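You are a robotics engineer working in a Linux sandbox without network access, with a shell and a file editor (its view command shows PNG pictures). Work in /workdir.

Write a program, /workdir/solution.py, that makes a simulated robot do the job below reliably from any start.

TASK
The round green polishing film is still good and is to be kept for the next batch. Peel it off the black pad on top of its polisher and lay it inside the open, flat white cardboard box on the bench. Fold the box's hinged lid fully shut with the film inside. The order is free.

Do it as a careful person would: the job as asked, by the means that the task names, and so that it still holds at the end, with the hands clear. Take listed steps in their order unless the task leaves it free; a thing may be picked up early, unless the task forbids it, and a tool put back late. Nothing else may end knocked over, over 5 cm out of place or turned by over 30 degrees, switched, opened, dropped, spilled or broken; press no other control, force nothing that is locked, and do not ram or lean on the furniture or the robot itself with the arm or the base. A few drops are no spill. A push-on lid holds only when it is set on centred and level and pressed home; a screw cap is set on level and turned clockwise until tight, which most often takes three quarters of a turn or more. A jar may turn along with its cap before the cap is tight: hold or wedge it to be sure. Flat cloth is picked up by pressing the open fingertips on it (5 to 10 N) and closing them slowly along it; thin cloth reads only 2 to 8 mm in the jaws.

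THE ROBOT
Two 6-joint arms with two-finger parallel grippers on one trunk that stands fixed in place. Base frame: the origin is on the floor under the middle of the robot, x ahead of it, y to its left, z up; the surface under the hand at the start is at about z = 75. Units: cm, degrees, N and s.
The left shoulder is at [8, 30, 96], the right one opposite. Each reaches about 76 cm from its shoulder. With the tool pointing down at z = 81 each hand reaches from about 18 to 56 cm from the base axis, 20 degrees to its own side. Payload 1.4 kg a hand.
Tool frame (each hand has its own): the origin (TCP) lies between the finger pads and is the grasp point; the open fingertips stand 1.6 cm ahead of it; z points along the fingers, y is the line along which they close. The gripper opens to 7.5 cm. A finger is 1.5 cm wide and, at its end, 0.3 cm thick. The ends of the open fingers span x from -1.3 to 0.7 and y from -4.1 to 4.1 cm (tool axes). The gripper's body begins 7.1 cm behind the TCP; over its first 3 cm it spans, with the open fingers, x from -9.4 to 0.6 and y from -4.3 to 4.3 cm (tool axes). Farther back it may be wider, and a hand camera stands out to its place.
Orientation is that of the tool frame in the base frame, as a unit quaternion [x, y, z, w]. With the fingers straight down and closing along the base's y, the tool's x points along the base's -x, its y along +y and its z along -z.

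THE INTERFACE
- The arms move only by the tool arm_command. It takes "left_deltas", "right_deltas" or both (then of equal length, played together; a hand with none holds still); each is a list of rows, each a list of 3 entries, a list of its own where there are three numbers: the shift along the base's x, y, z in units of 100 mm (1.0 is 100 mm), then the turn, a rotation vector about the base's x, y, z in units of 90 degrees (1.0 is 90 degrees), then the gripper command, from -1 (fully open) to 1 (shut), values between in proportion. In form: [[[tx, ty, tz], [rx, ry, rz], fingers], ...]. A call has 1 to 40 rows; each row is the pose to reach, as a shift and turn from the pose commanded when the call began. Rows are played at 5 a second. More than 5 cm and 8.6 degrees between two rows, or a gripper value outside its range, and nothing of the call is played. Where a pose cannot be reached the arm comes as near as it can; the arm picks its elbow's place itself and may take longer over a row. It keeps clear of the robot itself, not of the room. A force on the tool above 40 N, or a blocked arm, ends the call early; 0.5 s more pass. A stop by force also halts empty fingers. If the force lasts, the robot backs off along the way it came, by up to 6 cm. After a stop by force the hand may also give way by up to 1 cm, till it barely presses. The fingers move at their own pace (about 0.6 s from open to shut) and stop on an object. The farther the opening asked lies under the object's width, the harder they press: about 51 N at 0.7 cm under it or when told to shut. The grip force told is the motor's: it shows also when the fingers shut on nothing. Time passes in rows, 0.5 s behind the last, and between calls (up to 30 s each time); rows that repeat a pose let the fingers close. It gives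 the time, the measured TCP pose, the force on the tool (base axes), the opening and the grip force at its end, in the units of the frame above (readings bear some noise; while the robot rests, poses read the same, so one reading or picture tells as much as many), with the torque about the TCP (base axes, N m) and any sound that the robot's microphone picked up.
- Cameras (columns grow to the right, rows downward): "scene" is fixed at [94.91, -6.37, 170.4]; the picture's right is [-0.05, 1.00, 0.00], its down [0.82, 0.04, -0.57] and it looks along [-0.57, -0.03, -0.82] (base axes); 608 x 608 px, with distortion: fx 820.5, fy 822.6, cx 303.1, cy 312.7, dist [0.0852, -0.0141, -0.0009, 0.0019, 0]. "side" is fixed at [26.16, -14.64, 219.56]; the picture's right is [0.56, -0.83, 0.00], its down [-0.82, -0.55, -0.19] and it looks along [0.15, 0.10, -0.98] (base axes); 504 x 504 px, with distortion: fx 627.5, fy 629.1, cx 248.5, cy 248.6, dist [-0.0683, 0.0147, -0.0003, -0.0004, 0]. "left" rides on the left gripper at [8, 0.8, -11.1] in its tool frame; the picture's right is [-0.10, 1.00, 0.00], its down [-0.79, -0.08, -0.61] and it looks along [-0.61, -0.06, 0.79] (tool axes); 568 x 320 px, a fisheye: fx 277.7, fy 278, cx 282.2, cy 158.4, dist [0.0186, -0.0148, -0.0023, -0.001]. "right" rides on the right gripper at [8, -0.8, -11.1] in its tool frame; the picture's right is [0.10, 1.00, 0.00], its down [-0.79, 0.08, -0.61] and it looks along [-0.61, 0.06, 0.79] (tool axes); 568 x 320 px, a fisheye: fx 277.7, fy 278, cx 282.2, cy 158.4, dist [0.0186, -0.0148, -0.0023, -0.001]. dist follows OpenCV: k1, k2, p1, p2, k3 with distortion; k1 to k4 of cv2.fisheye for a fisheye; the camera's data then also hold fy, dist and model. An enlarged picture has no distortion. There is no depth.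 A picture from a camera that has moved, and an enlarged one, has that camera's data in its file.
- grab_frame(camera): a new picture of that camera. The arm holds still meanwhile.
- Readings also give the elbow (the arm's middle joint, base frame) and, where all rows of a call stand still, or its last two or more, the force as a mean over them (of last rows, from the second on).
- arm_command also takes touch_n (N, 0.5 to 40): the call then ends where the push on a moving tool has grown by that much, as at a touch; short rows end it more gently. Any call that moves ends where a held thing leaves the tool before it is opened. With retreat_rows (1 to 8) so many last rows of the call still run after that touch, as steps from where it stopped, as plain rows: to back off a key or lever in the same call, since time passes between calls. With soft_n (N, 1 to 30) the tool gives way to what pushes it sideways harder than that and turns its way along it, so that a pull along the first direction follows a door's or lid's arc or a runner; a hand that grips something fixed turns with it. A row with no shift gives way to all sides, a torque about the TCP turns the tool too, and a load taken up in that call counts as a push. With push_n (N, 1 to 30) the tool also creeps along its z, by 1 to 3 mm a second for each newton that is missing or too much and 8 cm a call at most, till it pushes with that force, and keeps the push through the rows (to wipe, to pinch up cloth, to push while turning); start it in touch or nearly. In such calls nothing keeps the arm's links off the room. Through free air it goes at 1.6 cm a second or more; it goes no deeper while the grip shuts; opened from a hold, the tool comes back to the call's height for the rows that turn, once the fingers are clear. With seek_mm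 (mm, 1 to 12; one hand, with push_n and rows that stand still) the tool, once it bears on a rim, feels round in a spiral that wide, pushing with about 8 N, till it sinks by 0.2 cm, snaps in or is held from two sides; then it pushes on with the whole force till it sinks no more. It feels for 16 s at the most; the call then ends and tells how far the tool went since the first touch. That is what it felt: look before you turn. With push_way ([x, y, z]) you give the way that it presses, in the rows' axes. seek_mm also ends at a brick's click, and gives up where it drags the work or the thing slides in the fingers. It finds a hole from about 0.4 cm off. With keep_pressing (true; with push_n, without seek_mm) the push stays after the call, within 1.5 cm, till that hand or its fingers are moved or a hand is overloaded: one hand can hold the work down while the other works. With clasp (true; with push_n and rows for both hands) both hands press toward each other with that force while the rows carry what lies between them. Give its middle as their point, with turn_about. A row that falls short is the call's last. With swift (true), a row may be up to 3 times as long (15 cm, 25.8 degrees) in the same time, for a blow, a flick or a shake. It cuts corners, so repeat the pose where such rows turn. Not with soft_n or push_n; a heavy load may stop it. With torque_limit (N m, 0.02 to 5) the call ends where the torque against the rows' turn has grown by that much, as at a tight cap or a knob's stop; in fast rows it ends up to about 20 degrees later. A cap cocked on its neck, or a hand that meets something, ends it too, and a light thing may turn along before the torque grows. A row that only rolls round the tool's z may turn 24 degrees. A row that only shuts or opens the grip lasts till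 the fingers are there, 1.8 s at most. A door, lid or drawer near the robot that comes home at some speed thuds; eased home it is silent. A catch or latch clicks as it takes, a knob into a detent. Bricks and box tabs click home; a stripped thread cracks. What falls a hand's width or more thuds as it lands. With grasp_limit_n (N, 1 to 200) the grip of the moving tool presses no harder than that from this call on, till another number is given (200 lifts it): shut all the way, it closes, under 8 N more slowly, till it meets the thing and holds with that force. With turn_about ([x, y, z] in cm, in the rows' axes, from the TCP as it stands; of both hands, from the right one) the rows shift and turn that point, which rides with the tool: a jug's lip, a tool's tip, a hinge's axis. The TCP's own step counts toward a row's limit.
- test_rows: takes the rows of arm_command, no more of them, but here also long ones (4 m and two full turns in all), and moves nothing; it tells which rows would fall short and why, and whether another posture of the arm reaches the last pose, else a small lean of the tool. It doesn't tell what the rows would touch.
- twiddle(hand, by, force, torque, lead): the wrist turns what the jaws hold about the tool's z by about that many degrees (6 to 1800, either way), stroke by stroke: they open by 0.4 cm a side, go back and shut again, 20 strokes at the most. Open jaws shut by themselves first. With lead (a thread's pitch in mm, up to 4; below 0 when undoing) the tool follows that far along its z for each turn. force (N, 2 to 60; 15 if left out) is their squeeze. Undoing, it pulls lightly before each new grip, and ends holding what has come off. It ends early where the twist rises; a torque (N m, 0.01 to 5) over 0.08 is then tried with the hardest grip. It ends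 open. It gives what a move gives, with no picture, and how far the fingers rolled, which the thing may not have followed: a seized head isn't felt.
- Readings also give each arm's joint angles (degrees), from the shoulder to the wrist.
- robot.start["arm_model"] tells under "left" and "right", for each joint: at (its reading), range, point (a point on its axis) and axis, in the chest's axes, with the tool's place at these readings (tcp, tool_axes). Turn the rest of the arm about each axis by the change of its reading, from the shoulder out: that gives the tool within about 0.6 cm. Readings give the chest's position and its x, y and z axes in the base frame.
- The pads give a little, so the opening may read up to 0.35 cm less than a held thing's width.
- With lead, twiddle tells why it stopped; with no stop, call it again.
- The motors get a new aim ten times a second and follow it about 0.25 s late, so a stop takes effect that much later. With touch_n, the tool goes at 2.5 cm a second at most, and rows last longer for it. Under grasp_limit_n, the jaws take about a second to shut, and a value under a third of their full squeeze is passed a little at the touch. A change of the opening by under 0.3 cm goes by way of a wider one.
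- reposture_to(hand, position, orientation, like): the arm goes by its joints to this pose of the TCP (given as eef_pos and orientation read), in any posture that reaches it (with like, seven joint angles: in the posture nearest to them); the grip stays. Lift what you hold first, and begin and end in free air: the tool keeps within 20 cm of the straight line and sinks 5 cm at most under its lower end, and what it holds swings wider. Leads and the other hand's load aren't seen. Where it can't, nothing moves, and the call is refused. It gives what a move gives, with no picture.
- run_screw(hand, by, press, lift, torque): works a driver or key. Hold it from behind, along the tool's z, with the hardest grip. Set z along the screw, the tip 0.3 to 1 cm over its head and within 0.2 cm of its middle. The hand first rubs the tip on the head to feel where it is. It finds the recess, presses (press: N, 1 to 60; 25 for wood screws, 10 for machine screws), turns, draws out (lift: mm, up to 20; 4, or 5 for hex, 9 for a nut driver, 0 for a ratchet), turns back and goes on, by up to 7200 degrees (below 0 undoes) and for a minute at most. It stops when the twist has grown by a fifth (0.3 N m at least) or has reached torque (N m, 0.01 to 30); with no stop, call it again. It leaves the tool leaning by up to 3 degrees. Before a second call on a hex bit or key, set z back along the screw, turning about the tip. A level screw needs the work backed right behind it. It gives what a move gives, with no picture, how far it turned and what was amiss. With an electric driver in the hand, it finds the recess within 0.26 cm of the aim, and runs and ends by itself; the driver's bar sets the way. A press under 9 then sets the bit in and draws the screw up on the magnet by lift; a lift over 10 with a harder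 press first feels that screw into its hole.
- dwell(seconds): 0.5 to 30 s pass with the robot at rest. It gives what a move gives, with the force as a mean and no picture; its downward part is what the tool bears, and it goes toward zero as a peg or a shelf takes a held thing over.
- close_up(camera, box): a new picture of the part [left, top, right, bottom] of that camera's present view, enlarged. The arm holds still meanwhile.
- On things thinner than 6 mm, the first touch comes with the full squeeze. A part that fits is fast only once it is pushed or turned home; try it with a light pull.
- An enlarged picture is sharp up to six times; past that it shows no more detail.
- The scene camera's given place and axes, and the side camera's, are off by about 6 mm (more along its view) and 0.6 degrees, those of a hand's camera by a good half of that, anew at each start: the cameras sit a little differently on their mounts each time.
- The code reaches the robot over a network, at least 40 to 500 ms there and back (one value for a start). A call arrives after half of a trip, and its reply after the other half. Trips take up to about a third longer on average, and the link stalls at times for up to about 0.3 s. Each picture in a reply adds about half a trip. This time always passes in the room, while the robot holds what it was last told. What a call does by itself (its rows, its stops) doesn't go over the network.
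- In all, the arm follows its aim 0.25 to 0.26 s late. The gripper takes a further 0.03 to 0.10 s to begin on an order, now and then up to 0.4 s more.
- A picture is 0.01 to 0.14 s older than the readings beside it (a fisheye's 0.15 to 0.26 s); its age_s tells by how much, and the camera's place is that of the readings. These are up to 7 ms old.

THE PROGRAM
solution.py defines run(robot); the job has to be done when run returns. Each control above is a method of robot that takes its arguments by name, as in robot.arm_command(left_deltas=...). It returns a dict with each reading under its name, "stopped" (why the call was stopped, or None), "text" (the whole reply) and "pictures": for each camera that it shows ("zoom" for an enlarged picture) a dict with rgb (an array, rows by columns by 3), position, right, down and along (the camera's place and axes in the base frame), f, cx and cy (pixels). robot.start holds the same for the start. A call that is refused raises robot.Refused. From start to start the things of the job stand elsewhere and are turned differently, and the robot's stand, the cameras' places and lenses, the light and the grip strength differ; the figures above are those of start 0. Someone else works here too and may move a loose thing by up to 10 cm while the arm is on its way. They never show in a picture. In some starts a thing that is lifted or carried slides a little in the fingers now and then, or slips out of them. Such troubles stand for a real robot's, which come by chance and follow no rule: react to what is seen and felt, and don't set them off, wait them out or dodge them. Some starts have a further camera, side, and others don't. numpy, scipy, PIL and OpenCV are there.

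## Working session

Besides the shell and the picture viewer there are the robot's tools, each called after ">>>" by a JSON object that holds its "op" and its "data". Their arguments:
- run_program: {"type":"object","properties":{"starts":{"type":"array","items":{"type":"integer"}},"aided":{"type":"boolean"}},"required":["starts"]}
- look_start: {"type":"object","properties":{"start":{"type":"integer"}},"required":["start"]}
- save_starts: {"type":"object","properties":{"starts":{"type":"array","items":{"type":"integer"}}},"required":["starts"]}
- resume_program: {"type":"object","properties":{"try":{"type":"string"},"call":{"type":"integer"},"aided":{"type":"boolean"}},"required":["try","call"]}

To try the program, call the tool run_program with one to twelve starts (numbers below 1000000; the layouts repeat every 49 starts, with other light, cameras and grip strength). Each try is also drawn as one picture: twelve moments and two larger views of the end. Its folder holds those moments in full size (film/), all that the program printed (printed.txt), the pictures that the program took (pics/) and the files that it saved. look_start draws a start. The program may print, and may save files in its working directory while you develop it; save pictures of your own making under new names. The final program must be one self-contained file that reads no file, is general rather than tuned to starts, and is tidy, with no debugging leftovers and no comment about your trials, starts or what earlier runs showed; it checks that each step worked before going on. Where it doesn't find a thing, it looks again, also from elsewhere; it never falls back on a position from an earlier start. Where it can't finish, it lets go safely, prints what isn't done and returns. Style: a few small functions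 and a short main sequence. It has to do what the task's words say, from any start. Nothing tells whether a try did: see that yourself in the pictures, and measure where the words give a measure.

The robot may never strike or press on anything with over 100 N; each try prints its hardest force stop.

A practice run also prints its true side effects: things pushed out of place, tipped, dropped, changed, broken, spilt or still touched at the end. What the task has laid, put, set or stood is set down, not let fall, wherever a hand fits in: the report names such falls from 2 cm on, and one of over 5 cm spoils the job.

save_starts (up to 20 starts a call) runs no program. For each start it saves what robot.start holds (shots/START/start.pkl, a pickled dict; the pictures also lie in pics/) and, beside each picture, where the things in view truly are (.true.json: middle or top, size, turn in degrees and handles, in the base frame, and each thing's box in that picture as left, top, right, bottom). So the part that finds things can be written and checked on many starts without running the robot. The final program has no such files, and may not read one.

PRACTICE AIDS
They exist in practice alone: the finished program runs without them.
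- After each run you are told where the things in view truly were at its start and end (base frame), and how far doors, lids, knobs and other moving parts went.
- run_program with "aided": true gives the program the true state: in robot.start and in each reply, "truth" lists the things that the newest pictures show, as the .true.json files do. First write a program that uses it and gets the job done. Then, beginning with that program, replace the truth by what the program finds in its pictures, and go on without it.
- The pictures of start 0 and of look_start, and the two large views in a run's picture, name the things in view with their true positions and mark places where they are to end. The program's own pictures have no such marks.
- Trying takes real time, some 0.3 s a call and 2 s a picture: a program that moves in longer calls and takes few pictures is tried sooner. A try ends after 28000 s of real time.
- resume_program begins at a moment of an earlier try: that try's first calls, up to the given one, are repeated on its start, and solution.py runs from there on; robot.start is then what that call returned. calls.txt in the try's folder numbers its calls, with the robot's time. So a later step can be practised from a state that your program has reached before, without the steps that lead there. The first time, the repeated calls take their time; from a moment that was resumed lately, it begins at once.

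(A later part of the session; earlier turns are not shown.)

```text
truly, parts that move: film box lid turns from 0 (shut) to 125 (open) degrees: 125 at the start, -0 to 125 on the way, -0 at the end; jog key slides from 0 (shut) to 1 (open) mm: -0 at the start, -0 to -0 on the way, -0 at the end; clear key slides from 0 (shut) to 1 (open) mm: -0 at the start, -0 to -0 on the way, -0 at the end; down key slides from 0 (shut) to 1 (open) mm: -0 at the start, -0 to -0 on the way, -0 at the end; start key slides from 0 (shut) to 1 (open) mm: -0 at the start, -0 to -0 on the way, -0 at the end; up key slides from 0 (shut) to 1 (open) mm: -0 at the start, -0 to -0 on the way, -0 at the end; mode key slides from 0 (shut) to 1 (open) mm: -0 at the start, -0 to -0 on the way, -0 at the end; mains switch turns from -12 (shut) to 12 (open) degrees: 12 at the start, 12 to 12 on the way, 12 at the end
Done: the film lies in the box and the lid is shut.

start 121: the program ran to its end; ended at 211 s after 99 calls; force stops 0; side effects: none; picture: runs/040_start121/film.png
truly, at the start (base frame, cm): polishing film middle [66.8, 3.1, 101.9]; lapping film box middle [38.9, -3.7, 75.7], turned -165.0 degrees; film box lid middle [41.8, -14.4, 82.3], turned to 125.0 degrees (shut 0.0, open 125.0); waste water tub middle [46.0, -28.5, 80.0], turned -90.0 degrees; bottle cap middle [51.3, 21.7, 90.2], turned -70.0 degrees; water bottle middle [51.3, 21.7, 82.8], turned -70.0 degrees; mains switch middle [48.4, 43.4, 78.5], turned to 12.0 degrees (shut -12.0, open 12.0); start key middle [50.4, 46.2, 87.0], slid to -0.0 (shut 0.0, open 0.1); masking tape roll middle [54.4, 32.3, 76.0], turned -60.0 degrees; clear key middle [50.4, 48.4, 87.0], slid to -0.0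 (shut 0.0, open 0.1); jog key middle [50.4, 50.6, 87.0], slid to -0.0 (shut 0.0, open 0.1); bottle cap middle [61.0, -40.5, 90.2], turned -70.0 degrees; mode key middle [51.1, 8.7, 87.0], slid to -0.0 (shut 0.0, open 0.1); water bottle middle [61.0, -40.5, 82.8], turned -70.0 degrees; front right clamp lever middle [54.7, 42.4, 104.3], turned to 112.0 degrees (shut 0.0, open 115.0); down key middle [50.4, 52.9, 87.0], slid to -0.0 (shut 0.0, open 0.1)
truly, at the end (base frame, cm): polishing film middle [39.1, -3.7, 75.4]; lapping film box middle [39.0, -3.3, 75.7], turned -165.0 degrees; film box lid middle [39.0, -3.2, 76.5], turned to -0.0 degrees (shut 0.0, open 125.0); front right clamp lever middle [56.9, -7.9, 104.3], turned to 0.0 degrees (shut 0.0, open 115.0); start key middle [50.9, -2.5, 87.0], slid to -0.0 (shut 0.0, open 0.1); clear key middle [50.9, -0.3, 87.0], slid to -0.0 (shut 0.0, open 0.1); jog key middle [51.0, 2.0, 87.0], slid to -0.0 (shut 0.0, open 0.1); down key middle [51.0, 4.2, 87.0], slid to -0.0 (shut 0.0, open 0.1); up key middle [51.0, 6.5, 87.0], slid to -0.0 (shut 0.0, open 0.1); mode key middle [51.1, 8.7, 87.0], slid to -0.0 (shut 0.0, open 0.1); rubber polishing pad middle [66.8, 3.1, 101.6], turned -90.0 degrees; mains switch middle [48.9, -5.2, 78.5], turned to 12.0 degrees (shut -12.0, open 12.0); platen middle [66.8, 3.1, 100.8], turned to -0.0 degrees (shut 0.0, open 360.0); front left clamp lever middle [56.4, 13.6, 104.3], turned to 0.0 degrees (shut 0.0, open 115.0); second fibre polisher middle [63.6, 2.8, 91.2], turned -91.0 degrees; back right clamp lever middle [75.1, -8.1, 104.3], turned to 0.0 degrees (shut 0.0, open 115.0)
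truly, parts that move: film box lid turns from 0 (shut) to 125 (open) degrees: 125 at the start, -0 to 125 on the way, -0 at the end; mains switch turns from -12 (shut) to 12 (open) degrees: 12 at the start, 12 to 12 on the way, 12 at the end; start key slides from 0 (shut) to 1 (open) mm: -0 at the start, -0 to -0 on the way, -0 at the end; clear key slides from 0 (shut) to 1 (open) mm: -0 at the start, -0 to -0 on the way, -0 at the end; jog key slides from 0 (shut) to 1 (open) mm: -0 at the start, -0 to -0 on the way, -0 at the end; mode key slides from 0 (shut) to 1 (open) mm: -0 at the start, -0 to -0 on the way, -0 at the end; front right clamp lever turns from 0 (shut) to 115 (open) degrees: 112 at the start, 0 to 112 on the way, 0 at the end; down key slides from 0 (shut) to 1 (open) mm: -0 at the start, -0 to -0 on the way, -0 at the end
Done: the film lies in the box and the lid is shut.

start 122: the program ran to its end; ended at 336 s after 156 calls; force stops 0; side effects: none; picture: runs/040_start122/film.png
truly, at the start (base frame, cm): polishing film middle [76.9, 17.6, 101.9]; lapping film box middle [53.5, -1.3, 75.7], turned -167.0 degrees; film box lid middle [55.9, -12.1, 82.3], turned to 125.0 degrees (shut 0.0, open 125.0); bottle cap middle [52.8, 19.8, 90.2], turned -25.0 degrees; water bottle middle [52.8, 19.8, 82.8], turned -25.0 degrees; masking tape roll middle [47.4, 29.5, 76.0], turned -15.0 degrees; rubber polishing pad middle [60.2, 38.5, 81.5], turned -48.0 degrees; rubber polishing pad middle [60.5, 38.1, 81.5], turned -48.0 degrees; rubber polishing pad middle [60.9, 37.7, 81.5], turned -48.0 degrees; rubber polishing pad middle [61.3, 37.3, 81.5], turned -48.0 degrees; rubber polishing pad middle [61.7, 36.9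, 81.5], turned -48.0 degrees; start key middle [34.8, 36.4, 87.0], slid to -0.0 (shut 0.0, open 0.1); mains switch middle [35.4, 33.1, 78.5], turned to 12.0 degrees (shut -12.0, open 12.0); clear plastic tub middle [63.6, 34.6, 78.7], turned -48.0 degrees; clear key middle [33.2, 38.0, 87.0], slid to -0.0 (shut 0.0, open 0.1); clear plastic bag middle [67.5, 30.6, 82.4]
truly, at the end (base frame, cm): polishing film middle [53.1, -1.0, 75.5]; lapping film box middle [53.4, -1.3, 75.7], turned -167.0 degrees; film box lid middle [53.4, -1.2, 76.5], turned to -0.0 degrees (shut 0.0, open 125.0); front right clamp lever middle [40.5, 36.9, 104.3], turned to 112.0 degrees (shut 0.0, open 115.0); front left clamp lever middle [28.3, 49.6, 104.3], turned to 115.0 degrees (shut 0.0, open 115.0); jog key middle [31.6, 39.6, 87.0], slid to -0.0 (shut 0.0, open 0.1); clear key middle [33.2, 38.0, 87.0], slid to -0.0 (shut 0.0, open 0.1); down key middle [30.1, 41.2, 87.0], slid to -0.0 (shut 0.0, open 0.1); start key middle [34.8, 36.4, 87.0], slid to -0.0 (shut 0.0, open 0.1); up key middle [28.5, 42.8, 87.0], slid to -0.0 (shut 0.0, open 0.1); mode key middle [26.9, 44.4, 87.0], slid to -0.0 (shut 0.0, open 0.1); polishing film middle [41.9, 51.7, 101.9]; rubber polishing pad middle [41.9, 51.7, 101.6], turned -45.0 degrees; platen middle [41.9, 51.7, 100.8], turned to 0.0 degrees (shut 0.0, open 360.0); mains switch middle [35.4, 33.1, 78.5], turned to 12.0 degrees (shut -12.0, open 12.0); short-tailed cable coil middle [17.7, 28.0, 76.1], turned -45.0 degrees
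truly, parts that move: film box lid turns from 0 (shut) to 125 (open) degrees: 125 at the start, -0 to 125 on the way, -0 at the end; start key slides from 0 (shut) to 1 (open) mm: -0 at the start, -0 to -0 on the way, -0 at the end; mains switch turns from -12 (shut) to 12 (open) degrees: 12 at the start, 12 to 12 on the way, 12 at the end; clear key slides from 0 (shut) to 1 (open) mm: -0 at the start, -0 to -0 on the way, -0 at the end; front right clamp lever turns from 0 (shut) to 115 (open) degrees: 112 at the start, 0 to 112 on the way, 112 at the end; jog key slides from 0 (shut) to 1 (open) mm: -0 at the start, -0 to -0 on the way, -0 at the end; down key slides from 0 (shut) to 1 (open) mm: -0 at the start, -0 to -0 on the way, -0 at the end; up key slides from 0 (shut) to 1 (open) mm: -0 at the start, -0 to -0 on the way, -0 at the end
Done: the film lies in the box and the lid is shut.

start 144: the program ran to its end; ended at 298 s after 129 calls; force stops 0; side effects: none; picture: runs/040_start144/film.png
truly, at the start (base frame, cm): polishing film middle [76.9, 31.7, 101.9]; lapping film box middle [59.3, 8.9, 75.7], turned 125.0 degrees; film box lid middle [50.1, 2.6, 82.3], turned to 125.0 degrees (shut 0.0, open 125.0); bottle cap middle [52.8, 33.9, 90.2], turned -25.0 degrees; water bottle middle [52.8, 33.9, 82.8], turned -25.0 degrees; masking tape roll middle [47.4, 43.6, 76.0], turned -15.0 degrees; mains switch middle [35.4, 47.2, 78.5], turned to 12.0 degrees (shut -12.0, open 12.0); start key middle [34.8, 50.6, 87.0], slid to -0.0 (shut 0.0, open 0.1); mode key middle [61.8, 24.6, 87.0], slid to -0.0 (shut 0.0, open 0.1); clear key middle [33.2, 52.2, 87.0], slid to -0.0 (shut 0.0, open 0.1); up key middle [63.3,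 23.0, 87.0], slid to -0.0 (shut 0.0, open 0.1); jog key middle [31.6, 53.8, 87.0], slid to -0.0 (shut 0.0, open 0.1); front right clamp lever middle [40.5, 51.0, 104.3], turned to 112.0 degrees (shut 0.0, open 115.0); down key middle [64.9, 21.4, 87.0], slid to -0.0 (shut 0.0, open 0.1); down key middle [30.1, 55.3, 87.0], slid to -0.0 (shut 0.0, open 0.1); front left clamp lever middle [62.1, 31.8, 104.3], turned to 0.0 degrees (shut 0.0, open 115.0)
truly, at the end (base frame, cm): polishing film middle [59.4, 8.9, 75.4]; lapping film box middle [59.3, 8.9, 75.7], turned 125.0 degrees; film box lid middle [59.4, 9.0, 76.5], turned to -0.0 degrees (shut 0.0, open 125.0); front left clamp lever middle [62.1, 31.8, 104.3], turned to 0.0 degrees (shut 0.0, open 115.0); bottle cap middle [52.8, 33.9, 90.2], turned -25.0 degrees; mode key middle [61.8, 24.6, 87.0], slid to -0.0 (shut 0.0, open 0.1); up key middle [63.3, 23.0, 87.0], slid to -0.0 (shut 0.0, open 0.1); down key middle [64.9, 21.4, 87.0], slid to -0.0 (shut 0.0, open 0.1); jog key middle [66.5, 19.8, 87.0], slid to -0.0 (shut 0.0, open 0.1); clear key middle [68.0, 18.2, 87.0], slid to -0.0 (shut 0.0, open 0.1); water bottle middle [52.8, 33.9, 82.8], turned -25.0 degrees; start key middle [69.6, 16.6, 87.0], slid to -0.0 (shut 0.0, open 0.1); front right clamp lever middle [77.6, 17.0, 104.3], turned to 0.0 degrees (shut 0.0, open 115.0); rubber polishing pad middle [76.9, 31.7, 101.6], turned -45.0 degrees; platen middle [76.9, 31.7, 100.8], turned to -0.0 degrees (shut 0.0, open 360.0); front right clamp lever middle [40.5, 51.0, 104.3], turned to 112.0 degrees (shut 0.0, open 115.0)
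truly, parts that move: film box lid turns from 0 (shut) to 125 (open) degrees: 125 at the start, -0 to 125 on the way, -0 at the end; mains switch turns from -12 (shut) to 12 (open) degrees: 12 at the start, 12 to 12 on the way, 12 at the end; start key slides from 0 (shut) to 1 (open) mm: -0 at the start, -0 to -0 on the way, -0 at the end; mode key slides from 0 (shut) to 1 (open) mm: -0 at the start, -0 to -0 on the way, -0 at the end; clear key slides from 0 (shut) to 1 (open) mm: -0 at the start, -0 to -0 on the way, -0 at the end; up key slides from 0 (shut) to 1 (open) mm: -0 at the start, -0 to -0 on the way, -0 at the end; jog key slides from 0 (shut) to 1 (open) mm: -0 at the start, -0 to -0 on the way, -0 at the end; front right clamp lever turns from 0 (shut) to 115 (open) degrees: 112 at the start, 0 to 112 on the way, 0 at the end
Done: the film lies in the box and the lid is shut.

start 145: the program ran to its end; ended at 215 s after 97 calls; force stops 0; side effects: none; picture: runs/040_start145/film.png
truly, at the start (base frame, cm): polishing film middle [61.8, 3.1, 101.9]; lapping film box middle [31.9, -3.3, 75.7], turned -157.0 degrees; film box lid middle [36.2, -13.5, 82.3], turned to 125.0 degrees (shut 0.0, open 125.0); waste water tub middle [41.0, -28.5, 80.0], turned -90.0 degrees; bottle cap middle [46.3, 21.7, 90.2], turned -70.0 degrees; water bottle middle [46.3, 21.7, 82.8], turned -70.0 degrees; masking tape roll middle [49.4, 32.3, 76.0], turned -60.0 degrees; mains switch middle [43.4, 43.4, 78.5], turned to 12.0 degrees (shut -12.0, open 12.0); start key middle [45.4, 46.2, 87.0], slid to -0.0 (shut 0.0, open 0.1); clear key middle [45.4, 48.4, 87.0], slid to -0.0 (shut 0.0, open 0.1); water bottle middle [56.0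, -40.5, 82.8], turned -70.0 degrees; jog key middle [45.4, 50.6, 87.0], slid to -0.0 (shut 0.0, open 0.1); mode key middle [46.1, 8.7, 87.0], slid to -0.0 (shut 0.0, open 0.1); front right clamp lever middle [49.7, 42.4, 104.3], turned to 112.0 degrees (shut 0.0, open 115.0); down key middle [45.4, 52.9, 87.0], slid to -0.0 (shut 0.0, open 0.1); up key middle [46.0, 6.5, 87.0], slid to -0.0 (shut 0.0, open 0.1)
truly, at the end (base frame, cm): polishing film middle [32.3, -2.5, 75.4]; lapping film box middle [32.1, -2.2, 75.7], turned -159.0 degrees; film box lid middle [32.1, -2.1, 76.5], turned to -0.0 degrees (shut 0.0, open 125.0); front right clamp lever middle [51.9, -7.9, 104.3], turned to 0.0 degrees (shut 0.0, open 115.0); start key middle [45.9, -2.5, 87.0], slid to -0.0 (shut 0.0, open 0.1); clear key middle [45.9, -0.3, 87.0], slid to -0.0 (shut 0.0, open 0.1); jog key middle [46.0, 2.0, 87.0], slid to -0.0 (shut 0.0, open 0.1); down key middle [46.0, 4.2, 87.0], slid to -0.0 (shut 0.0, open 0.1); up key middle [46.0, 6.5, 87.0], slid to -0.0 (shut 0.0, open 0.1); mode key middle [46.1, 8.7, 87.0], slid to -0.0 (shut 0.0, open 0.1); front left clamp lever middle [51.4, 13.6, 104.3], turned to 0.0 degrees (shut 0.0, open 115.0); mains switch middle [43.9, -5.2, 78.5], turned to 12.0 degrees (shut -12.0, open 12.0); rubber polishing pad middle [61.8, 3.1, 101.6], turned -90.0 degrees; platen middle [61.8, 3.1, 100.8], turned to -0.0 degrees (shut 0.0, open 360.0); front right clamp lever middle [49.7, 42.4, 104.3], turned to 112.0 degrees (shut 0.0, open 115.0); bottle cap middle [46.3, 21.7, 90.2], turned -70.0 degrees
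truly, parts that move: film box lid turns from 0 (shut) to 125 (open) degrees: 125 at the start, -0 to 125 on the way, -0 at the end; mains switch turns from -12 (shut) to 12 (open) degrees: 12 at the start, 12 to 12 on the way, 12 at the end; start key slides from 0 (shut) to 1 (open) mm: -0 at the start, -0 to -0 on the way, -0 at the end; clear key slides from 0 (shut) to 1 (open) mm: -0 at the start, -0 to -0 on the way, -0 at the end; jog key slides from 0 (shut) to 1 (open) mm: -0 at the start, -0 to -0 on the way, -0 at the end; mode key slides from 0 (shut) to 1 (open) mm: -0 at the start, -0 to -0 on the way, -0 at the end; front right clamp lever turns from 0 (shut) to 115 (open) degrees: 112 at the start, 0 to 112 on the way, 112 at the end; down key slides from 0 (shut) to 1 (open) mm: -0 at the start, -0 to -0 on the way, -0 at the end
Done: the film lies in the box and the lid is shut.

start 142: the program ran to its end; ended at 212 s after 92 calls; force stops 0; side effects: none; picture: runs/040_start142/film.png
truly, at the start (base frame, cm): polishing film middle [71.8, -16.9, 101.9]; lapping film box middle [43.1, -23.3, 75.7], turned 73.0 degrees; film box lid middle [32.5, -20.1, 82.3], turned to 125.0 degrees (shut 0.0, open 125.0); short-tailed cable coil middle [37.4, 32.3, 76.1], turned -90.0 degrees; jog key middle [55.4, 30.6, 87.0], slid to -0.0 (shut 0.0, open 0.1); clear key middle [55.4, 28.4, 87.0], slid to -0.0 (shut 0.0, open 0.1); down key middle [55.4, 32.9, 87.0], slid to -0.0 (shut 0.0, open 0.1); start key middle [55.4, 26.2, 87.0], slid to -0.0 (shut 0.0, open 0.1); up key middle [55.4, 35.1, 87.0], slid to -0.0 (shut 0.0, open 0.1); mode key middle [55.4, 37.4, 87.0], slid to -0.0 (shut 0.0, open 0.1); start key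 middle [55.9, -22.5, 87.0], slid to -0.0 (shut 0.0, open 0.1); mains switch middle [53.9, -25.2, 78.5], turned to 12.0 degrees (shut -12.0, open 12.0); mains switch middle [53.4, 23.4, 78.5], turned to 12.0 degrees (shut -12.0, open 12.0); clear key middle [55.9, -20.3, 87.0], slid to -0.0 (shut 0.0, open 0.1); cable tail middle [52.1, 40.4, 77.2]; cable tail middle [47.1, 45.0, 77.2]
truly, at the end (base frame, cm): polishing film middle [43.8, -23.7, 75.4]; lapping film box middle [43.8, -23.4, 75.7], turned 73.0 degrees; film box lid middle [43.9, -23.4, 76.5], turned to -0.0 degrees (shut 0.0, open 125.0); front right clamp lever middle [61.9, -27.9, 104.3], turned to 0.0 degrees (shut 0.0, open 115.0); start key middle [55.9, -22.5, 87.0], slid to -0.0 (shut 0.0, open 0.1); clear key middle [55.9, -20.3, 87.0], slid to -0.0 (shut 0.0, open 0.1); jog key middle [56.0, -18.0, 87.0], slid to -0.0 (shut 0.0, open 0.1); down key middle [56.0, -15.8, 87.0], slid to -0.0 (shut 0.0, open 0.1); up key middle [56.0, -13.5, 87.0], slid to -0.0 (shut 0.0, open 0.1); mains switch middle [53.9, -25.2, 78.5], turned to 12.0 degrees (shut -12.0, open 12.0); mode key middle [56.1, -11.3, 87.0], slid to -0.0 (shut 0.0, open 0.1); platen crank middle [71.1, -17.2, 100.0], turned to 0.0 degrees (shut 0.0, open 360.0); front left clamp lever middle [61.4, -6.4, 104.3], turned to 0.0 degrees (shut 0.0, open 115.0); waste water tub middle [51.0, -48.5, 80.0], turned -90.0 degrees; rubber polishing pad middle [71.8, -16.9, 101.6], turned -90.0 degrees; platen middle [71.8, -16.9, 100.8], turned to -0.0 degrees (shut 0.0, open 360.0)
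truly, parts that move: film box lid turns from 0 (shut) to 125 (open) degrees: 125 at the start, -0 to 125 on the way, -0 at the end; jog key slides from 0 (shut) to 1 (open) mm: -0 at the start, -0 to -0 on the way, -0 at the end; clear key slides from 0 (shut) to 1 (open) mm: -0 at the start, -0 to -0 on the way, -0 at the end; down key slides from 0 (shut) to 1 (open) mm: -0 at the start, -0 to -0 on the way, -0 at the end; start key slides from 0 (shut) to 1 (open) mm: -0 at the start, -0 to -0 on the way, -0 at the end; up key slides from 0 (shut) to 1 (open) mm: -0 at the start, -0 to -0 on the way, -0 at the end; mode key slides from 0 (shut) to 1 (open) mm: -0 at the start, -0 to -0 on the way, -0 at the end; mains switch turns from -12 (shut) to 12 (open) degrees: 12 at the start, 12 to 12 on the way, 12 at the end
Done: the film lies in the box and the lid is shut.
```

```bash
cd /workdir; python3 dev/sum.py 040 | head -150
```

```text
040_start108 lr Done: the film lies in the box and the lid is shut. | sights 4 boxclear 0.59 8 off ['[-0.27  0.27  0.  ]', '[-0.31  0.3   0.  ]'] lid [('[-1.4  0.3]', '0.75')] cl (1.3, 'peel_film') plans ['4.5/3.4/t66', '5.4/2.1/t72', '9.5/2.8/t30', '4.7/3.0/t35'] box []  
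040_start111 l Done: the film lies in the box and the lid is shut. | sights 5 boxclear 0.57 8 off ['[-0.28  0.14  0.  ]', '[-0.34  0.19  0.  ]'] lid [('[0.2 0.6]', '0.59')] cl (1.6, 'peel_film') plans ['3.5/3.4/t72', '8.6/2.2/t72', '3.0/2.1/t10', '6.9/3.4/t25'] box []  
040_start114 l Done: the film lies in the box and the lid is shut. | sights 5 boxclear 0.5 10 off ['[0.19 0.33 0.  ]', '[0.22 0.36 0.  ]'] lid [('[ 0.6 -0. ]', '0.73')] cl (0.9, 'peel_film') plans ['3.2/2.3/t77', '3.9/1.7/t66', '6.0/2.4/t40', '4.4/2.5/t35'] box []  
040_start115 r Done: the film lies in the box and the lid is shut. | sights 4 boxclear 0.46 8 off ['[-0.35  0.36  0.  ]', '[-0.37  0.33  0.  ]'] lid [('[-0.1 -1.3]', '0.74')] cl (1.2, 'peel_film') plans ['4.6/3.4/t66', '9.2/1.6/t78', '9.0/3.4/t30', '7.2/3.7/t25'] box []  
040_start117 rl Done: the film lies in the box and the lid is shut. | sights 5 boxclear 0.17 12 off ['[ 0.08 -0.33  0.  ]', '[ 0.03 -0.36  0.  ]'] lid [('[-0.6  1.2]', '0.67')] cl (0.6, 'fold_lid') plans ['3.4/3.0/t82', '6.4/2.2/t72', '6.7/2.4/t40', '6.4/2.2/t50'] box []  
040_start120 r Done: the film lies in the box and the lid is shut. | sights 4 boxclear 0.57 8 off ['[-0.27  0.06  0.  ]', '[-0.24  0.06  0.  ]'] lid [('[ 0.5 -0.4]', '0.74')] cl (1.8, 'peel_film') plans ['8.9/3.4/t66', '9.8/2.1/t72', '5.7/3.2/t10', '4.2/3.6/t25'] box []  
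040_start121 lr Done: the film lies in the box and the lid is shut. | sights 4 boxclear 0.57 8 off ['[0.32 0.04 0.  ]', '[0.26 0.03 0.  ]'] lid [('[ 0.4 -1.5]', '0.77')] cl (1.6, 'peel_film') plans ['4.0/3.4/t66', '9.0/2.2/t72', '4.5/3.3/t30', '9.9/3.2/t35'] box []  
040_start122 lr Done: the film lies in the box and the lid is shut. | sights 9 boxclear 0.51 9 off ['[0.74 0.34 0.  ]', '[-0.29 -0.22  0.  ]', '[-0.34 -0.21  0.  ]'] lid [('[-0.3 -0.1]', '0.77')] cl (1.2, 'draw_film') plans ['3.1/2.6/t72', '1.4/3.0/t66', '3.1/2.6/t72', '1.6/3.0/t66', '3.1/2.6/t72', '1.2/2.9/t66', '4.1/3.2/t30', '4.5/3.7/t25'] box []  
040_start142 r Done: the film lies in the box and the lid is shut. | sights 4 boxclear 0.58 8 off ['[-0.23  0.33  0.  ]', '[-0.24  0.31  0.  ]'] lid [('[ 1.4 -0.5]', '0.75')] cl (1.8, 'peel_film') plans ['3.8/3.4/t66', '2.5/2.2/t72', '4.5/3.2/t10', '5.0/3.1/t35'] box []  
040_start144 l Done: the film lies in the box and the lid is shut. | sights 5 boxclear 0.39 13 off ['[-0.02  0.15  0.  ]', '[-0.01  0.03  0.  ]'] lid [('[ 0.  -1.4]', '0.56')] cl (1.3, 'peel_film') plans ['3.4/2.2/t82', '6.0/1.6/t66', '7.7/1.8/t40', '8.1/1.5/t40', '3.7/2.4/t35'] box []  
040_start145 lr Done: the film lies in the box and the lid is shut. | sights 4 boxclear 0.61 8 off ['[0.36 0.16 0.  ]', '[0.25 0.14 0.  ]'] lid [('[ 1.4 -1.2]', '0.73')] cl (1.9, 'peel_film') plans ['6.6/3.4/t66', '9.8/2.1/t72', '3.7/3.3/t30', '7.7/2.6/t35'] box []  
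040_start163 lr Done: the film lies in the box and the lid is shut. | sights 5 boxclear 0.55 10 off ['[0.17 0.33 0.  ]', '[0.13 0.3  0.  ]'] lid [('[-0.9  0.9]', '0.67')] cl (0.8, 'peel_film') plans ['3.6/2.3/t77', '3.5/1.7/t66', '5.9/2.9/t30', '3.9/3.1/t35'] box []  
```

```bash
cd /workdir/dev/p; cat build.sh; cat a_head.py b_see.py
```

```text
#!/bin/bash
cd /workdir/dev/p; cat a_head.py b_see.py c_plan.py d_arm.py e_steps.py $@ > /workdir/solution.py; python3 -c "exec(open('/workdir/solution.py').read())" && wc -l /workdir/solution.py
"""Take the green film off its polisher, lay it in its box and fold the lid shut.

The film lies flush on its pad, so a fingertip first slides its edge out over
the rim. The jaws pinch that edge, lift the film off and roll it down into the
box. A fingertip then swings the lid shut. Units are cm and degrees.
"""
from contextlib import suppress
from itertools import product

import cv2
import numpy as np
from scipy import ndimage
from scipy.optimize import least_squares
from scipy.spatial.transform import Rotation as Rot

UP = np.array([0.0, 0.0, 1.0])
BENCH_Z = 75.0
FILM_R, PAD_HIGH = 6.35, 26.9             # the film's radius; the polisher's height up to its pad
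PLATE = np.array([-0.7, -0.3, -3.4])     # middle of the polisher's top plate from its pad
PLATE_HALF, POST_OFF = 11.9, 9.4
RIM_HALF, RIM_HIGH, FLOOR = 6.9, 1.4, 0.4
SLACK = 0.5                              # how far off its middle the box holds the film flat
HINGE = np.array([7.0, 0.0, 1.5])        # box frame: on the bench, x toward the hinge
LID_HALF, LID_OPEN = 7.05, 125.0
TIP = np.array([0.0, 0.0, 1.6])          # fingertips in the tool frame
FINGER = np.array([[0.85, 2.27, -6.2], [0.84, 2.25, -5.45],      # a shut finger's outline
                   [0.79, 0.65, -1.45], [0.75, 0.2, 1.3]])       # as the hand's camera sees it
FINGER_END = np.array([[-1.3, 0, 1.6], [0.7, 0, 1.6], [-2.2, 0, 0], [0.7, 0, 0]])
WRIST = np.array([4.42, 0.0, 16.6])      # TCP from the wrist's centre, tool axes
UPPER_ARM, FOREARM, WRIST_LINK = 26.4, 25.22, 7.41
JAWS_AJAR = 2.2
MOST_ROOM = 3.5                          # more room round the hand is of no use


class GiveUp(Exception):
    """A step could not be done."""


def turn(axes, angles):
    return Rot.from_euler(axes, angles, degrees=True)


def way(azimuth):
    return np.array([np.cos(np.radians(azimuth)), np.sin(np.radians(azimuth)), 0.0])


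def bearing(vector):
    return np.degrees(np.arctan2(vector[1], vector[0]))


def tool(heading, tilt, roll):
    """Fingers down, then tilted toward a heading and rolled about their own axis."""
    return turn('ZYZ', [heading, 180 - tilt, roll])


class Frame:
    """A place and an orientation."""

    def __init__(self, p, R):
        self.p, self.R = np.array(p, float), R

    def out(self, points):
        return self.p + self.R.apply(points)

    def into(self, points):
        return self.R.inv().apply(points - self.p)

    def carry(self, other):
        return Frame(self.out(other.p), self.R * other.R)

    def inverse(self):
        return Frame(self.into(np.zeros(3)), self.R.inv())

    def shifted(self, shift):
        return Frame(self.p + shift, self.R)

    @property
    def yaw(self):
        return bearing(self.R.apply([1, 0, 0]))


def level(p, yaw=0.0):
    return Frame(p, turn('z', yaw))


# ---------------------------------------------------------------- seeing

class View:
    """A picture that can be sampled at points of the room; what is not seen reads NaN."""

    def __init__(self, picture, hand_error=None):
        self.picture, self.eye = picture, np.array(picture['position'], float)
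        self.axes = np.array([picture['right'], picture['down'], picture['along']])
        self.focal = np.array([picture['f'], picture.get('fy', picture['f'])])
        self.centre = np.array([picture['cx'], picture['cy']])
        rgb = picture['rgb'].astype(np.float32)
        if hand_error:
            self.eye, self.axes = hand_error.out(self.eye), hand_error.R.apply(self.axes)
            rows, columns = np.indices(rgb.shape[:2])
            shut_fingers = (rows - self.centre[1] + 0.13 * self.focal[1]
                            > 1.34 * np.abs(columns - self.centre[0]))
            rgb[shut_fingers] = np.nan
        self.grey, self.blue = rgb.mean(axis=2), rgb[..., 2]
        self.green = rgb[..., 1] - (rgb[..., 0] + rgb[..., 2]) / 2
        self.filmy = self.green + 0.2 * self.grey        # glare turns the green film white

    def pixels(self, points):
        pic = self.picture
        seen = (points - self.eye) @ self.axes.T
        off = np.hypot(seen[..., 0], seen[..., 1]) + 1e-9
        angle, k = np.minimum(np.arctan2(off, seen[..., 2]), 1.3), pic.get('dist', [0, 0])
        if pic.get('model') == 'fisheye':
            radius = angle * np.polyval([k[3], k[2], k[1], k[0], 1], angle**2)
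        else:
            radius = np.tan(angle) * np.polyval([k[1], k[0], 1], np.minimum(np.tan(angle)**2, 1))
        return seen[..., :2] * (radius / off)[..., None] * self.focal + self.centre

    def sample(self, image, points):
        u, v = np.moveaxis(self.pixels(points), -1, 0)
        return ndimage.map_coordinates(image, [v, u], order=1, cval=np.nan)


def grid(frame, half, step):
    """Points of a square in the frame's plane, indexed [x, y]."""
    ticks = np.arange(-half, half + step / 2, step)
    flat = np.array(np.meshgrid(ticks, ticks, [0.0], indexing='ij')).reshape(3, -1).T
    return frame.out(flat).reshape(len(ticks), len(ticks), 3)


def find_disc(view, middle, span, heights):
    """Where a level green disc of the film's size stands out most, and by how much."""
    radii = np.linalg.norm(grid(level([0, 0, 0]), 8, 0.5), axis=2)
    disc, ring = (radii < FILM_R) * 1.0, ((radii > FILM_R) & (radii < 8)) * 1.0
    found = []
    for z in heights:
        points = grid(level([middle[0], middle[1], z]), span + 8, 0.5)
        filmy = view.sample(view.filmy, points)
        inside, around = (
            cv2.filter2D(np.nan_to_num(filmy), -1, area)
            / np.maximum(cv2.filter2D(np.isfinite(filmy) * 1.0, -1, area), 0.6 * area.sum())
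            for area in (disc, ring))
        score, points = (inside - np.maximum(around, 0))[16:-16, 16:-16], points[16:-16, 16:-16]
        best = np.unravel_index(score.argmax(), score.shape)
        found.append((score[best], points[best]))
    return max(found, key=lambda item: item[0])


def find_squares(view, middle, span, half, yaws, slack):
    """Level squares near `middle` whose sides lie on straight edges, the clearest first."""
    step, found = 0.2, []
    side, rim = int(round(half / step)), int(round(half / step)) + 5
    for yaw in yaws:
        points = grid(level(middle, yaw), span + rim * step, step)
        top, score = np.log(view.sample(view.grey, points) + 30), 0
        for axis in (0, 1):
            slope = np.tanh(np.nan_to_num(np.gradient(top, axis=axis)) / 0.03)
            lines = np.abs(ndimage.uniform_filter1d(slope, int(1.8 * side), axis=1 - axis))
            lines = np.sqrt(ndimage.maximum_filter1d(lines, int(2 * slack / step) + 1, axis=axis))
            lines = ndimage.uniform_filter1d(lines, 5, axis=axis)
            score = score + np.roll(lines, side, axis) + np.roll(lines, -side, axis)
        score, points = score[rim:-rim, rim:-rim], points[rim:-rim, rim:-rim]
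        best = np.unravel_index(score.argmax(), score.shape)
        found.append((score[best], level(points[best], yaw)))
    return [frame for _, frame in sorted(found, key=lambda item: -item[0])]


def edge_table(image, pixels, along, ridge):
    """How clearly the image steps down, or shows a thin bright line, across each outline point."""
    across = along[:, ::-1] * [-1, 1] / np.linalg.norm(along, axis=1)[:, None]
    patch = (pixels[:, None, None] + np.arange(-40, 40.1, 0.25)[:, None, None] * across[:, None, None]
             + np.linspace(-1, 1, 5)[:, None] * along[:, None, None])
    profile = ndimage.map_coordinates(image, [patch[..., 1], patch[..., 0]], order=1, cval=np.nan)
    profile = ndimage.gaussian_filter1d(profile.mean(axis=2), 2, axis=1)
    if ridge:
        outer, inner = (np.maximum(profile - np.roll(profile, shift, axis=1), 0) for shift in (-12, 12))
        strength = np.nan_to_num(np.sqrt(inner * (outer + 0.1 * inner)))
    else:
        strength = np.nan_to_num(np.maximum(np.roll(profile, 4, 1) - np.roll(profile, -4, 1), 0))
    strength[:, :12] = strength[:, -12:] = 0
    return across, strength / (strength + 15)


def fit_outline(view, image, frame, points, tangents, doubt, ridge):
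    """Shift and turn a frame, by about `doubt` cm, until its outline lies on the image's edges.

    Also gives how clearly each point of the outline was seen, from 0 to 1.
    """
    random, x = np.random.default_rng(0), np.zeros(6)
    spread, index = np.array([1, 1, 1, 2.5, 2.5, 2.5]) * doubt, np.arange(len(points))

    def placed(x):
        return Frame(frame.p + x[:3], Rot.from_rotvec(x[3:], degrees=True) * frame.R)

    for widest in (1.0, 0.2):
        pixels = view.pixels(placed(x).out(points))
        along = view.pixels(placed(x).out(points + tangents)) - pixels
        across, table = edge_table(image, pixels, along, ridge)
        slopes = np.array([((view.pixels(placed(x + 0.01 * unit).out(points)) - pixels) * across).sum(1)
                           for unit in np.eye(6)]) * 100 * table.any(axis=1)
        crowd = np.zeros((1, 6))
        for blur in np.geomspace(widest * 20, 0.2, 12):
            stiffness = slopes @ slopes.T / (len(points) * blur**2) + np.diag(1 / spread**2)
            trials = random.multivariate_normal(np.zeros(6), np.linalg.inv(stiffness) / 3, 4000)
            crowd = np.vstack([crowd, crowd[random.integers(len(crowd), size=4000)] + trials])
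            cells = np.clip(np.rint(4 * crowd @ slopes).astype(int) + 160, 0, 320)
            clear = ndimage.maximum_filter1d(table, 1 + 2 * int(blur), axis=1)[index, cells]
            order = np.argsort(0.004 * (((x + crowd) / spread)**2).sum(1) - clear.mean(1))
            crowd = crowd[order[:100]]
        x = x + crowd[0]
    return placed(x), clear[order[0]]


def find_film(view, near, span, rises, doubt, clarity=0.3):
    """The film, if its outline is seen within `span` of `near` and about one of `rises` above it."""
    score, disc = find_disc(view, near.p, span, near.p[2] + np.array(rises))
    normals = np.array([way(azimuth) for azimuth in range(0, 360, 6)])
    film, clear = fit_outline(view, view.filmy, Frame(disc, near.R), FILM_R * normals,
                              np.cross(UP, normals) * 0.3, doubt, False)
    return film if score > 15 and clear.mean() > clarity else None


def square(half, high):
    """Points and tangents round a level square."""
    normals = np.repeat([way(azimuth) for azimuth in range(0, 360, 90)], 12, axis=0)
    tangents = np.cross(UP, normals)
    return half * normals + high * UP + np.tile(np.linspace(-6, 6, 12), 4)[:, None] * tangents, tangents / 2


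def fit_box(view, frame):
    return fit_outline(view, view.grey, frame, *square(RIM_HALF, RIM_HIGH), 1.5, True)


def fit_shut_lid(view, frame):
    return fit_outline(view, view.blue, frame, *square(LID_HALF, 0), 1.5, False)


def fit_fingers(views, hand):
    """Where the shut fingers appear in the tool frame; they alone are dark in all the views."""
    corners = np.vstack([FINGER, FINGER[::-1] * [1, -1, 1]])
    points = np.linspace(corners[:-1], corners[1:], 19)[1::2].reshape(-1, 3)
    tangents = np.tile(np.diff(corners, axis=0), (9, 1))
    tangents *= 0.1 / np.linalg.norm(tangents, axis=1)[:, None]
    eye, brightest = hand.into(views[-1].eye), np.max([view.grey for view in views], axis=0)
    frame, clear = fit_outline(views[-1], -brightest, Frame(views[-1].eye, hand.R), points - eye,
                               tangents, 0.3, False)
    return hand.inverse().carry(Frame(frame.out(-eye), frame.R)), clear


def lid_vote(view, box):
    """1 if plain light card stands up at this box's hinge, -1 if not, 0 if that is hidden."""
    lid = lid_frame(box, LID_OPEN)
    grey = view.sample(cv2.GaussianBlur(view.grey, (0, 0), 1.5),
                       grid(Frame(lid.out([5, 0, 0]), lid.R), 4, 0.25))
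    rough = np.abs(grey - ndimage.convolve(grey, np.ones((7, 7)) / 49, mode='nearest'))
    card = (rough < 0.9) & (grey > 0.6 * np.nanpercentile(view.grey, 90))
    return np.mean((2.0 * card - 1) * np.isfinite(rough))
```

```bash
cd /workdir/dev/p; cat c_plan.py d_arm.py
```

```text
# ---------------------------------------------------------------- planning

def joints(side, pose):
    """Swing, shoulder, elbow, wrist, sway and roll (radians) that put the tool at a pose."""
    wrist = pose.out(-WRIST) - [6, 30 * side, 96]
    swing = np.arctan2(wrist[1], wrist[0])
    pitch, sway, roll = (Rot.from_euler('z', -swing) * pose.R).as_euler('YXZ')
    pitch %= 2 * np.pi
    out = np.hypot(*wrist[:2]) - 2 - WRIST_LINK * np.sin(pitch)
    high = wrist[2] - WRIST_LINK * np.cos(pitch)
    elbow = np.arccos(np.clip((out**2 + high**2 - UPPER_ARM**2 - FOREARM**2)
                              / (2 * UPPER_ARM * FOREARM), -1, 1))
    shoulder = np.arctan2(high, out) + np.angle(UPPER_ARM + FOREARM * np.exp(1j * elbow))
    return np.array([swing, shoulder, elbow, pitch + shoulder - elbow, sway, roll])


def links(side, q):
    """Where the elbow, the forearm's end and the wrist's centre are."""
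    ends = np.cumsum([2 + UPPER_ARM * np.exp(1j * q[1]), FOREARM * np.exp(1j * (q[1] - q[2])),
                      WRIST_LINK * 1j * np.exp(-1j * (q[3] - q[1] + q[2]))])
    return [6, 30 * side, 96] + np.outer(ends.real, way(np.degrees(q[0]))) + np.outer(ends.imag, UP)


def tool_pose(side, q):
    R = Rot.from_euler('z', q[0]) * Rot.from_euler('YXZ', [q[3] - q[1] + q[2], q[4], q[5]])
    return Frame(links(side, q)[2] + R.apply(WRIST), R)


def spare_reach(q):
    """How far the joints are from their limits and the elbow from straight, as a length."""
    elbow, wrist, sway, roll = np.degrees(q[2:])
    angle = min(160 - elbow, 88 - abs(wrist - 103.8), 88 - abs(sway), 118 - abs(roll))
    return min(angle / 4, (elbow - 20) / 6)


def hand_points(opening):
    """Points on the hand's outline in the tool frame, without the fingertips."""
    parts = [((-9.4, 0.6), (-4.3, 4.3), (-9.5, -7.1)), ((-7.3, -1.5), (-2.9, 2.9), (-22, -10)),
             ((7.2, 10.2), (-2.1, 2.1), (-13.4, -10.4)), ((-1.5, 7.2), (-1, 1), (-12.7, -11.5))]
    for z, back, thick in ((-2, 3.3, 1.6), (-4, 4.6, 2.3), (-5.5, 8.3, 2.6)):
        parts.append(((-back, 0.6), (-opening / 2 - thick, opening / 2 + thick), (z, z)))
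    return np.array([point for part in parts for point in product(
        *(np.linspace(a, b, int(np.ceil((b - a) / 2.5)) + 1) for a, b in part))])


def obstacles(pad):
    """Blocks (frame, middle, half sizes) round the polisher, what stands by it and the robot's plate."""
    blocks = [((0, 0, -12), (12, 12, 12)), ((0, 0, -16), (14.8, 12, 8.5)),
              ((0, 0, -18.5), (17.6, 12, 5)), ((0, 0, -15.5), (17.5, 40, 8)),
              ((-20.1, -31.3, -18.5), (6.5, 8, 5)), ((0, 48.9, -3.2), (13, 13, 12)),
              ((0, 0, -24), (80, 80, 1))]
    for x, y in product((-1, 1), repeat=2):
        corner = np.array([x, y, 0])
        blocks += [(corner * POST_OFF + 4.4 * UP, (1.4, 1.4, 4.4)),
                   (corner * (POST_OFF - 1.2) + 4.2 * UP, (1, 1, 0.5)),
                   (corner * (POST_OFF + 2) + 6.2 * UP, (2.6, 2.6, 1.2))]
    return [(level([0, 0, 82]), 0, (15, 45, 3.5))] + [(pad, PLATE + at, half) for at, half in blocks]


def lid_frame(box, angle):
    """Origin on the hinge, x along the lid, z out of its inner face."""
    return Frame(box.out(HINGE), box.R * turn('y', 180 + angle))


def lid_blocks(box):
    """Blocks round the open lid and its tab."""
    lid = lid_frame(box, LID_OPEN)
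    return [(lid, (7.1, 0, 0), (7.1, 7, 0.1)), (lid, (14.6, 0, 0), (0.6, 1.5, 0.1))]


def clearance(points, blocks):
    least = np.inf
    for frame, middle, half in blocks:
        over = np.abs(frame.into(points) - middle) - half
        gaps = np.linalg.norm(np.maximum(over, 0), axis=1) + np.minimum(over.max(axis=1), 0)
        least = min(least, gaps.min())
    return least


def cramp(room):
    return 6 / np.clip(room, 0.1, MOST_ROOM)


def cheapest(arm, options, blocks, opening=0.0):
    """Cost and poses of the (penalty, poses) option that best keeps off joint limits and blocks."""
    hand, least, best = hand_points(opening), 25.0, None
    for penalty, poses in sorted(options, key=lambda option: option[0]):
        if penalty + cramp(MOST_ROOM) >= least:
            break
        postures = [joints(arm.side, pose) for pose in poses]
        room = min(spare_reach(q - arm.offsets) for q in postures)
        if penalty + cramp(room) < least:
            forearms = [np.linspace(*links(arm.side, q)[:2], 8) - 3.5 * UP for q in postures]
            room = min(room, clearance(np.vstack([pose.out(hand) for pose in poses] + forearms), blocks))
            if penalty + cramp(room) < least:
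                least, best = penalty + cramp(room), poses
    return least, best


def choose(arm, options, blocks, opening=0.0):
    _, poses = cheapest(arm, options, blocks, opening)
    if poses is None:
        raise GiveUp('there is no room for the hand')
    return poses


# ---------------------------------------------------------------- moving

class Arm:
    """One arm. Its joints read some degrees off; `offsets` is learnt from what its camera sees."""

    def __init__(self, robot, side):
        self.robot, self.side, self.name = robot, side, 'left' if side > 0 else 'right'
        self.base, self.opening = np.array([6.0, 30 * side, 0]), 7.5
        self.offsets, self.sightings, self.mount = np.zeros(6), [], level([0, 0, 0])
        self.read(robot.start)
        self.sent = self.reading

    def read(self, reply):
        self.reading = Frame(reply[self.name + '_eef_pos'],
                             Rot.from_quat(reply[self.name + '_orientation']))
        self.width = reply[self.name + '_width']

    def corrected(self, pose, sign=1):
        return tool_pose(self.side, joints(self.side, pose) + sign * self.offsets)

    @property
    def pose(self):
        return self.corrected(self.reading)

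    @property
    def aim(self):
        return self.corrected(self.sent)

    @property
    def holds(self):
        return self.opening == 0 and self.width > 0.07

    def radial(self, point):
        return bearing(point - self.base)

    def play(self, poses):
        for first in range(0, len(poses), 40):
            part = [self.corrected(pose, -1) for pose in poses[first:first + 40]]
            rows = [[((pose.p - self.sent.p) / 10).tolist(),
                     ((pose.R * self.sent.R.inv()).as_rotvec(degrees=True) / 90).tolist(),
                     1 - self.opening / 3.75] for pose in part]
            reply = self.robot.arm_command(**{self.name + '_deltas': rows})
            self.read(reply)
            cut_short = reply['stopped'] or 'out of reach' in reply['text']
            self.sent = self.reading if cut_short else part[-1]
            if reply['stopped']:
                raise GiveUp(reply['stopped'])

    def move(self, *goals, step=1.0):
        """Straight lines through the goals, `step` cm a row."""
        poses, start = [], self.aim
        for goal in goals:
            shift, spin = goal.p - start.p, (goal.R * start.R.inv()).as_rotvec()
            count = int(max(np.linalg.norm(shift) / step, np.linalg.norm(spin) / 0.1)) + 1
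            poses += [Frame(start.p + t * shift, Rot.from_rotvec(t * spin) * start.R)
                      for t in np.linspace(0, 1, count + 1)[1:]]
            start = goal
        self.play(poses)

    def swing(self, goal):
        """A long move that keeps every joint between its two end values."""
        start, end = joints(self.side, self.aim), joints(self.side, goal)
        count = int(np.linalg.norm((end - start) / [0.04, 0.04, 0.05, 0.07, 0.07, 0.1])) + 1
        self.play([tool_pose(self.side, start + t * (end - start))
                   for t in np.linspace(0, 1, count + 1)[1:]])

    def settle(self, goal):
        """Lead the aim on until the soft joints bring the hand to the goal; gives the miss."""
        self.move(goal, step=0.5)
        for _ in range(3):
            miss = goal.p - self.pose.p
            if np.linalg.norm(miss) < 0.15 or np.linalg.norm(self.aim.p + miss - goal.p) > 1.5:
                break
            self.move(Frame(self.aim.p + miss, goal.R * self.pose.R.inv() * self.aim.R), step=0.5)
        return np.linalg.norm(goal.p - self.pose.p)

    def press(self, lead):
        """Come down until something holds the hand `lead` cm above its aim."""
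        for _ in range(6):
            short = lead - (self.pose.p[2] - self.aim.p[2])
            if short < 0.15:
                return
            self.move(self.aim.shifted(-short * UP), step=0.3)

    def grip(self, opening):
        self.opening = opening
        self.play([self.aim] * 5)

    def picture(self):
        return self.robot.grab_frame(camera=self.name)['pictures'][self.name]

    def view(self, points=None):
        """What the hand's camera sees, enlarged to the given points if any."""
        error = self.pose.carry(self.mount).carry(self.reading.inverse())
        view = View(self.picture(), error)
        if points is None:
            return view
        pixels, size = view.pixels(points).reshape(-1, 2), np.array(view.grey.shape[::-1])
        box = [*np.clip(pixels.min(0), 0, size - 40), *np.clip(pixels.max(0), 40, size)]
        reply = self.robot.close_up(camera=self.name, box=[int(edge) for edge in box])
        return View(reply['pictures']['zoom'], error)

    def learn(self, seen, place, doubts):
        """Refit the offsets so that all things seen lie level and at their known places.

        `doubts` are those of x, y, z and the tilt. Gives the thing just seen as it then appears.
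        """
        local = self.pose.inverse().carry(seen)
        self.sightings.append((joints(self.side, self.reading), local, place, doubts))

        def misses(offsets):
            found = [np.degrees(offsets) / 3]
            for q, local, place, doubts in self.sightings:
                thing = tool_pose(self.side, q + offsets).carry(local)
                found += [(thing.p - place) / doubts[:3], np.degrees(thing.R.apply(UP)[:2]) / doubts[3]]
            return np.concatenate(found)

        self.offsets = least_squares(misses, self.offsets, loss='soft_l1', f_scale=2).x
        seen = self.pose.carry(local)
        return level(seen.p, seen.yaw)
```

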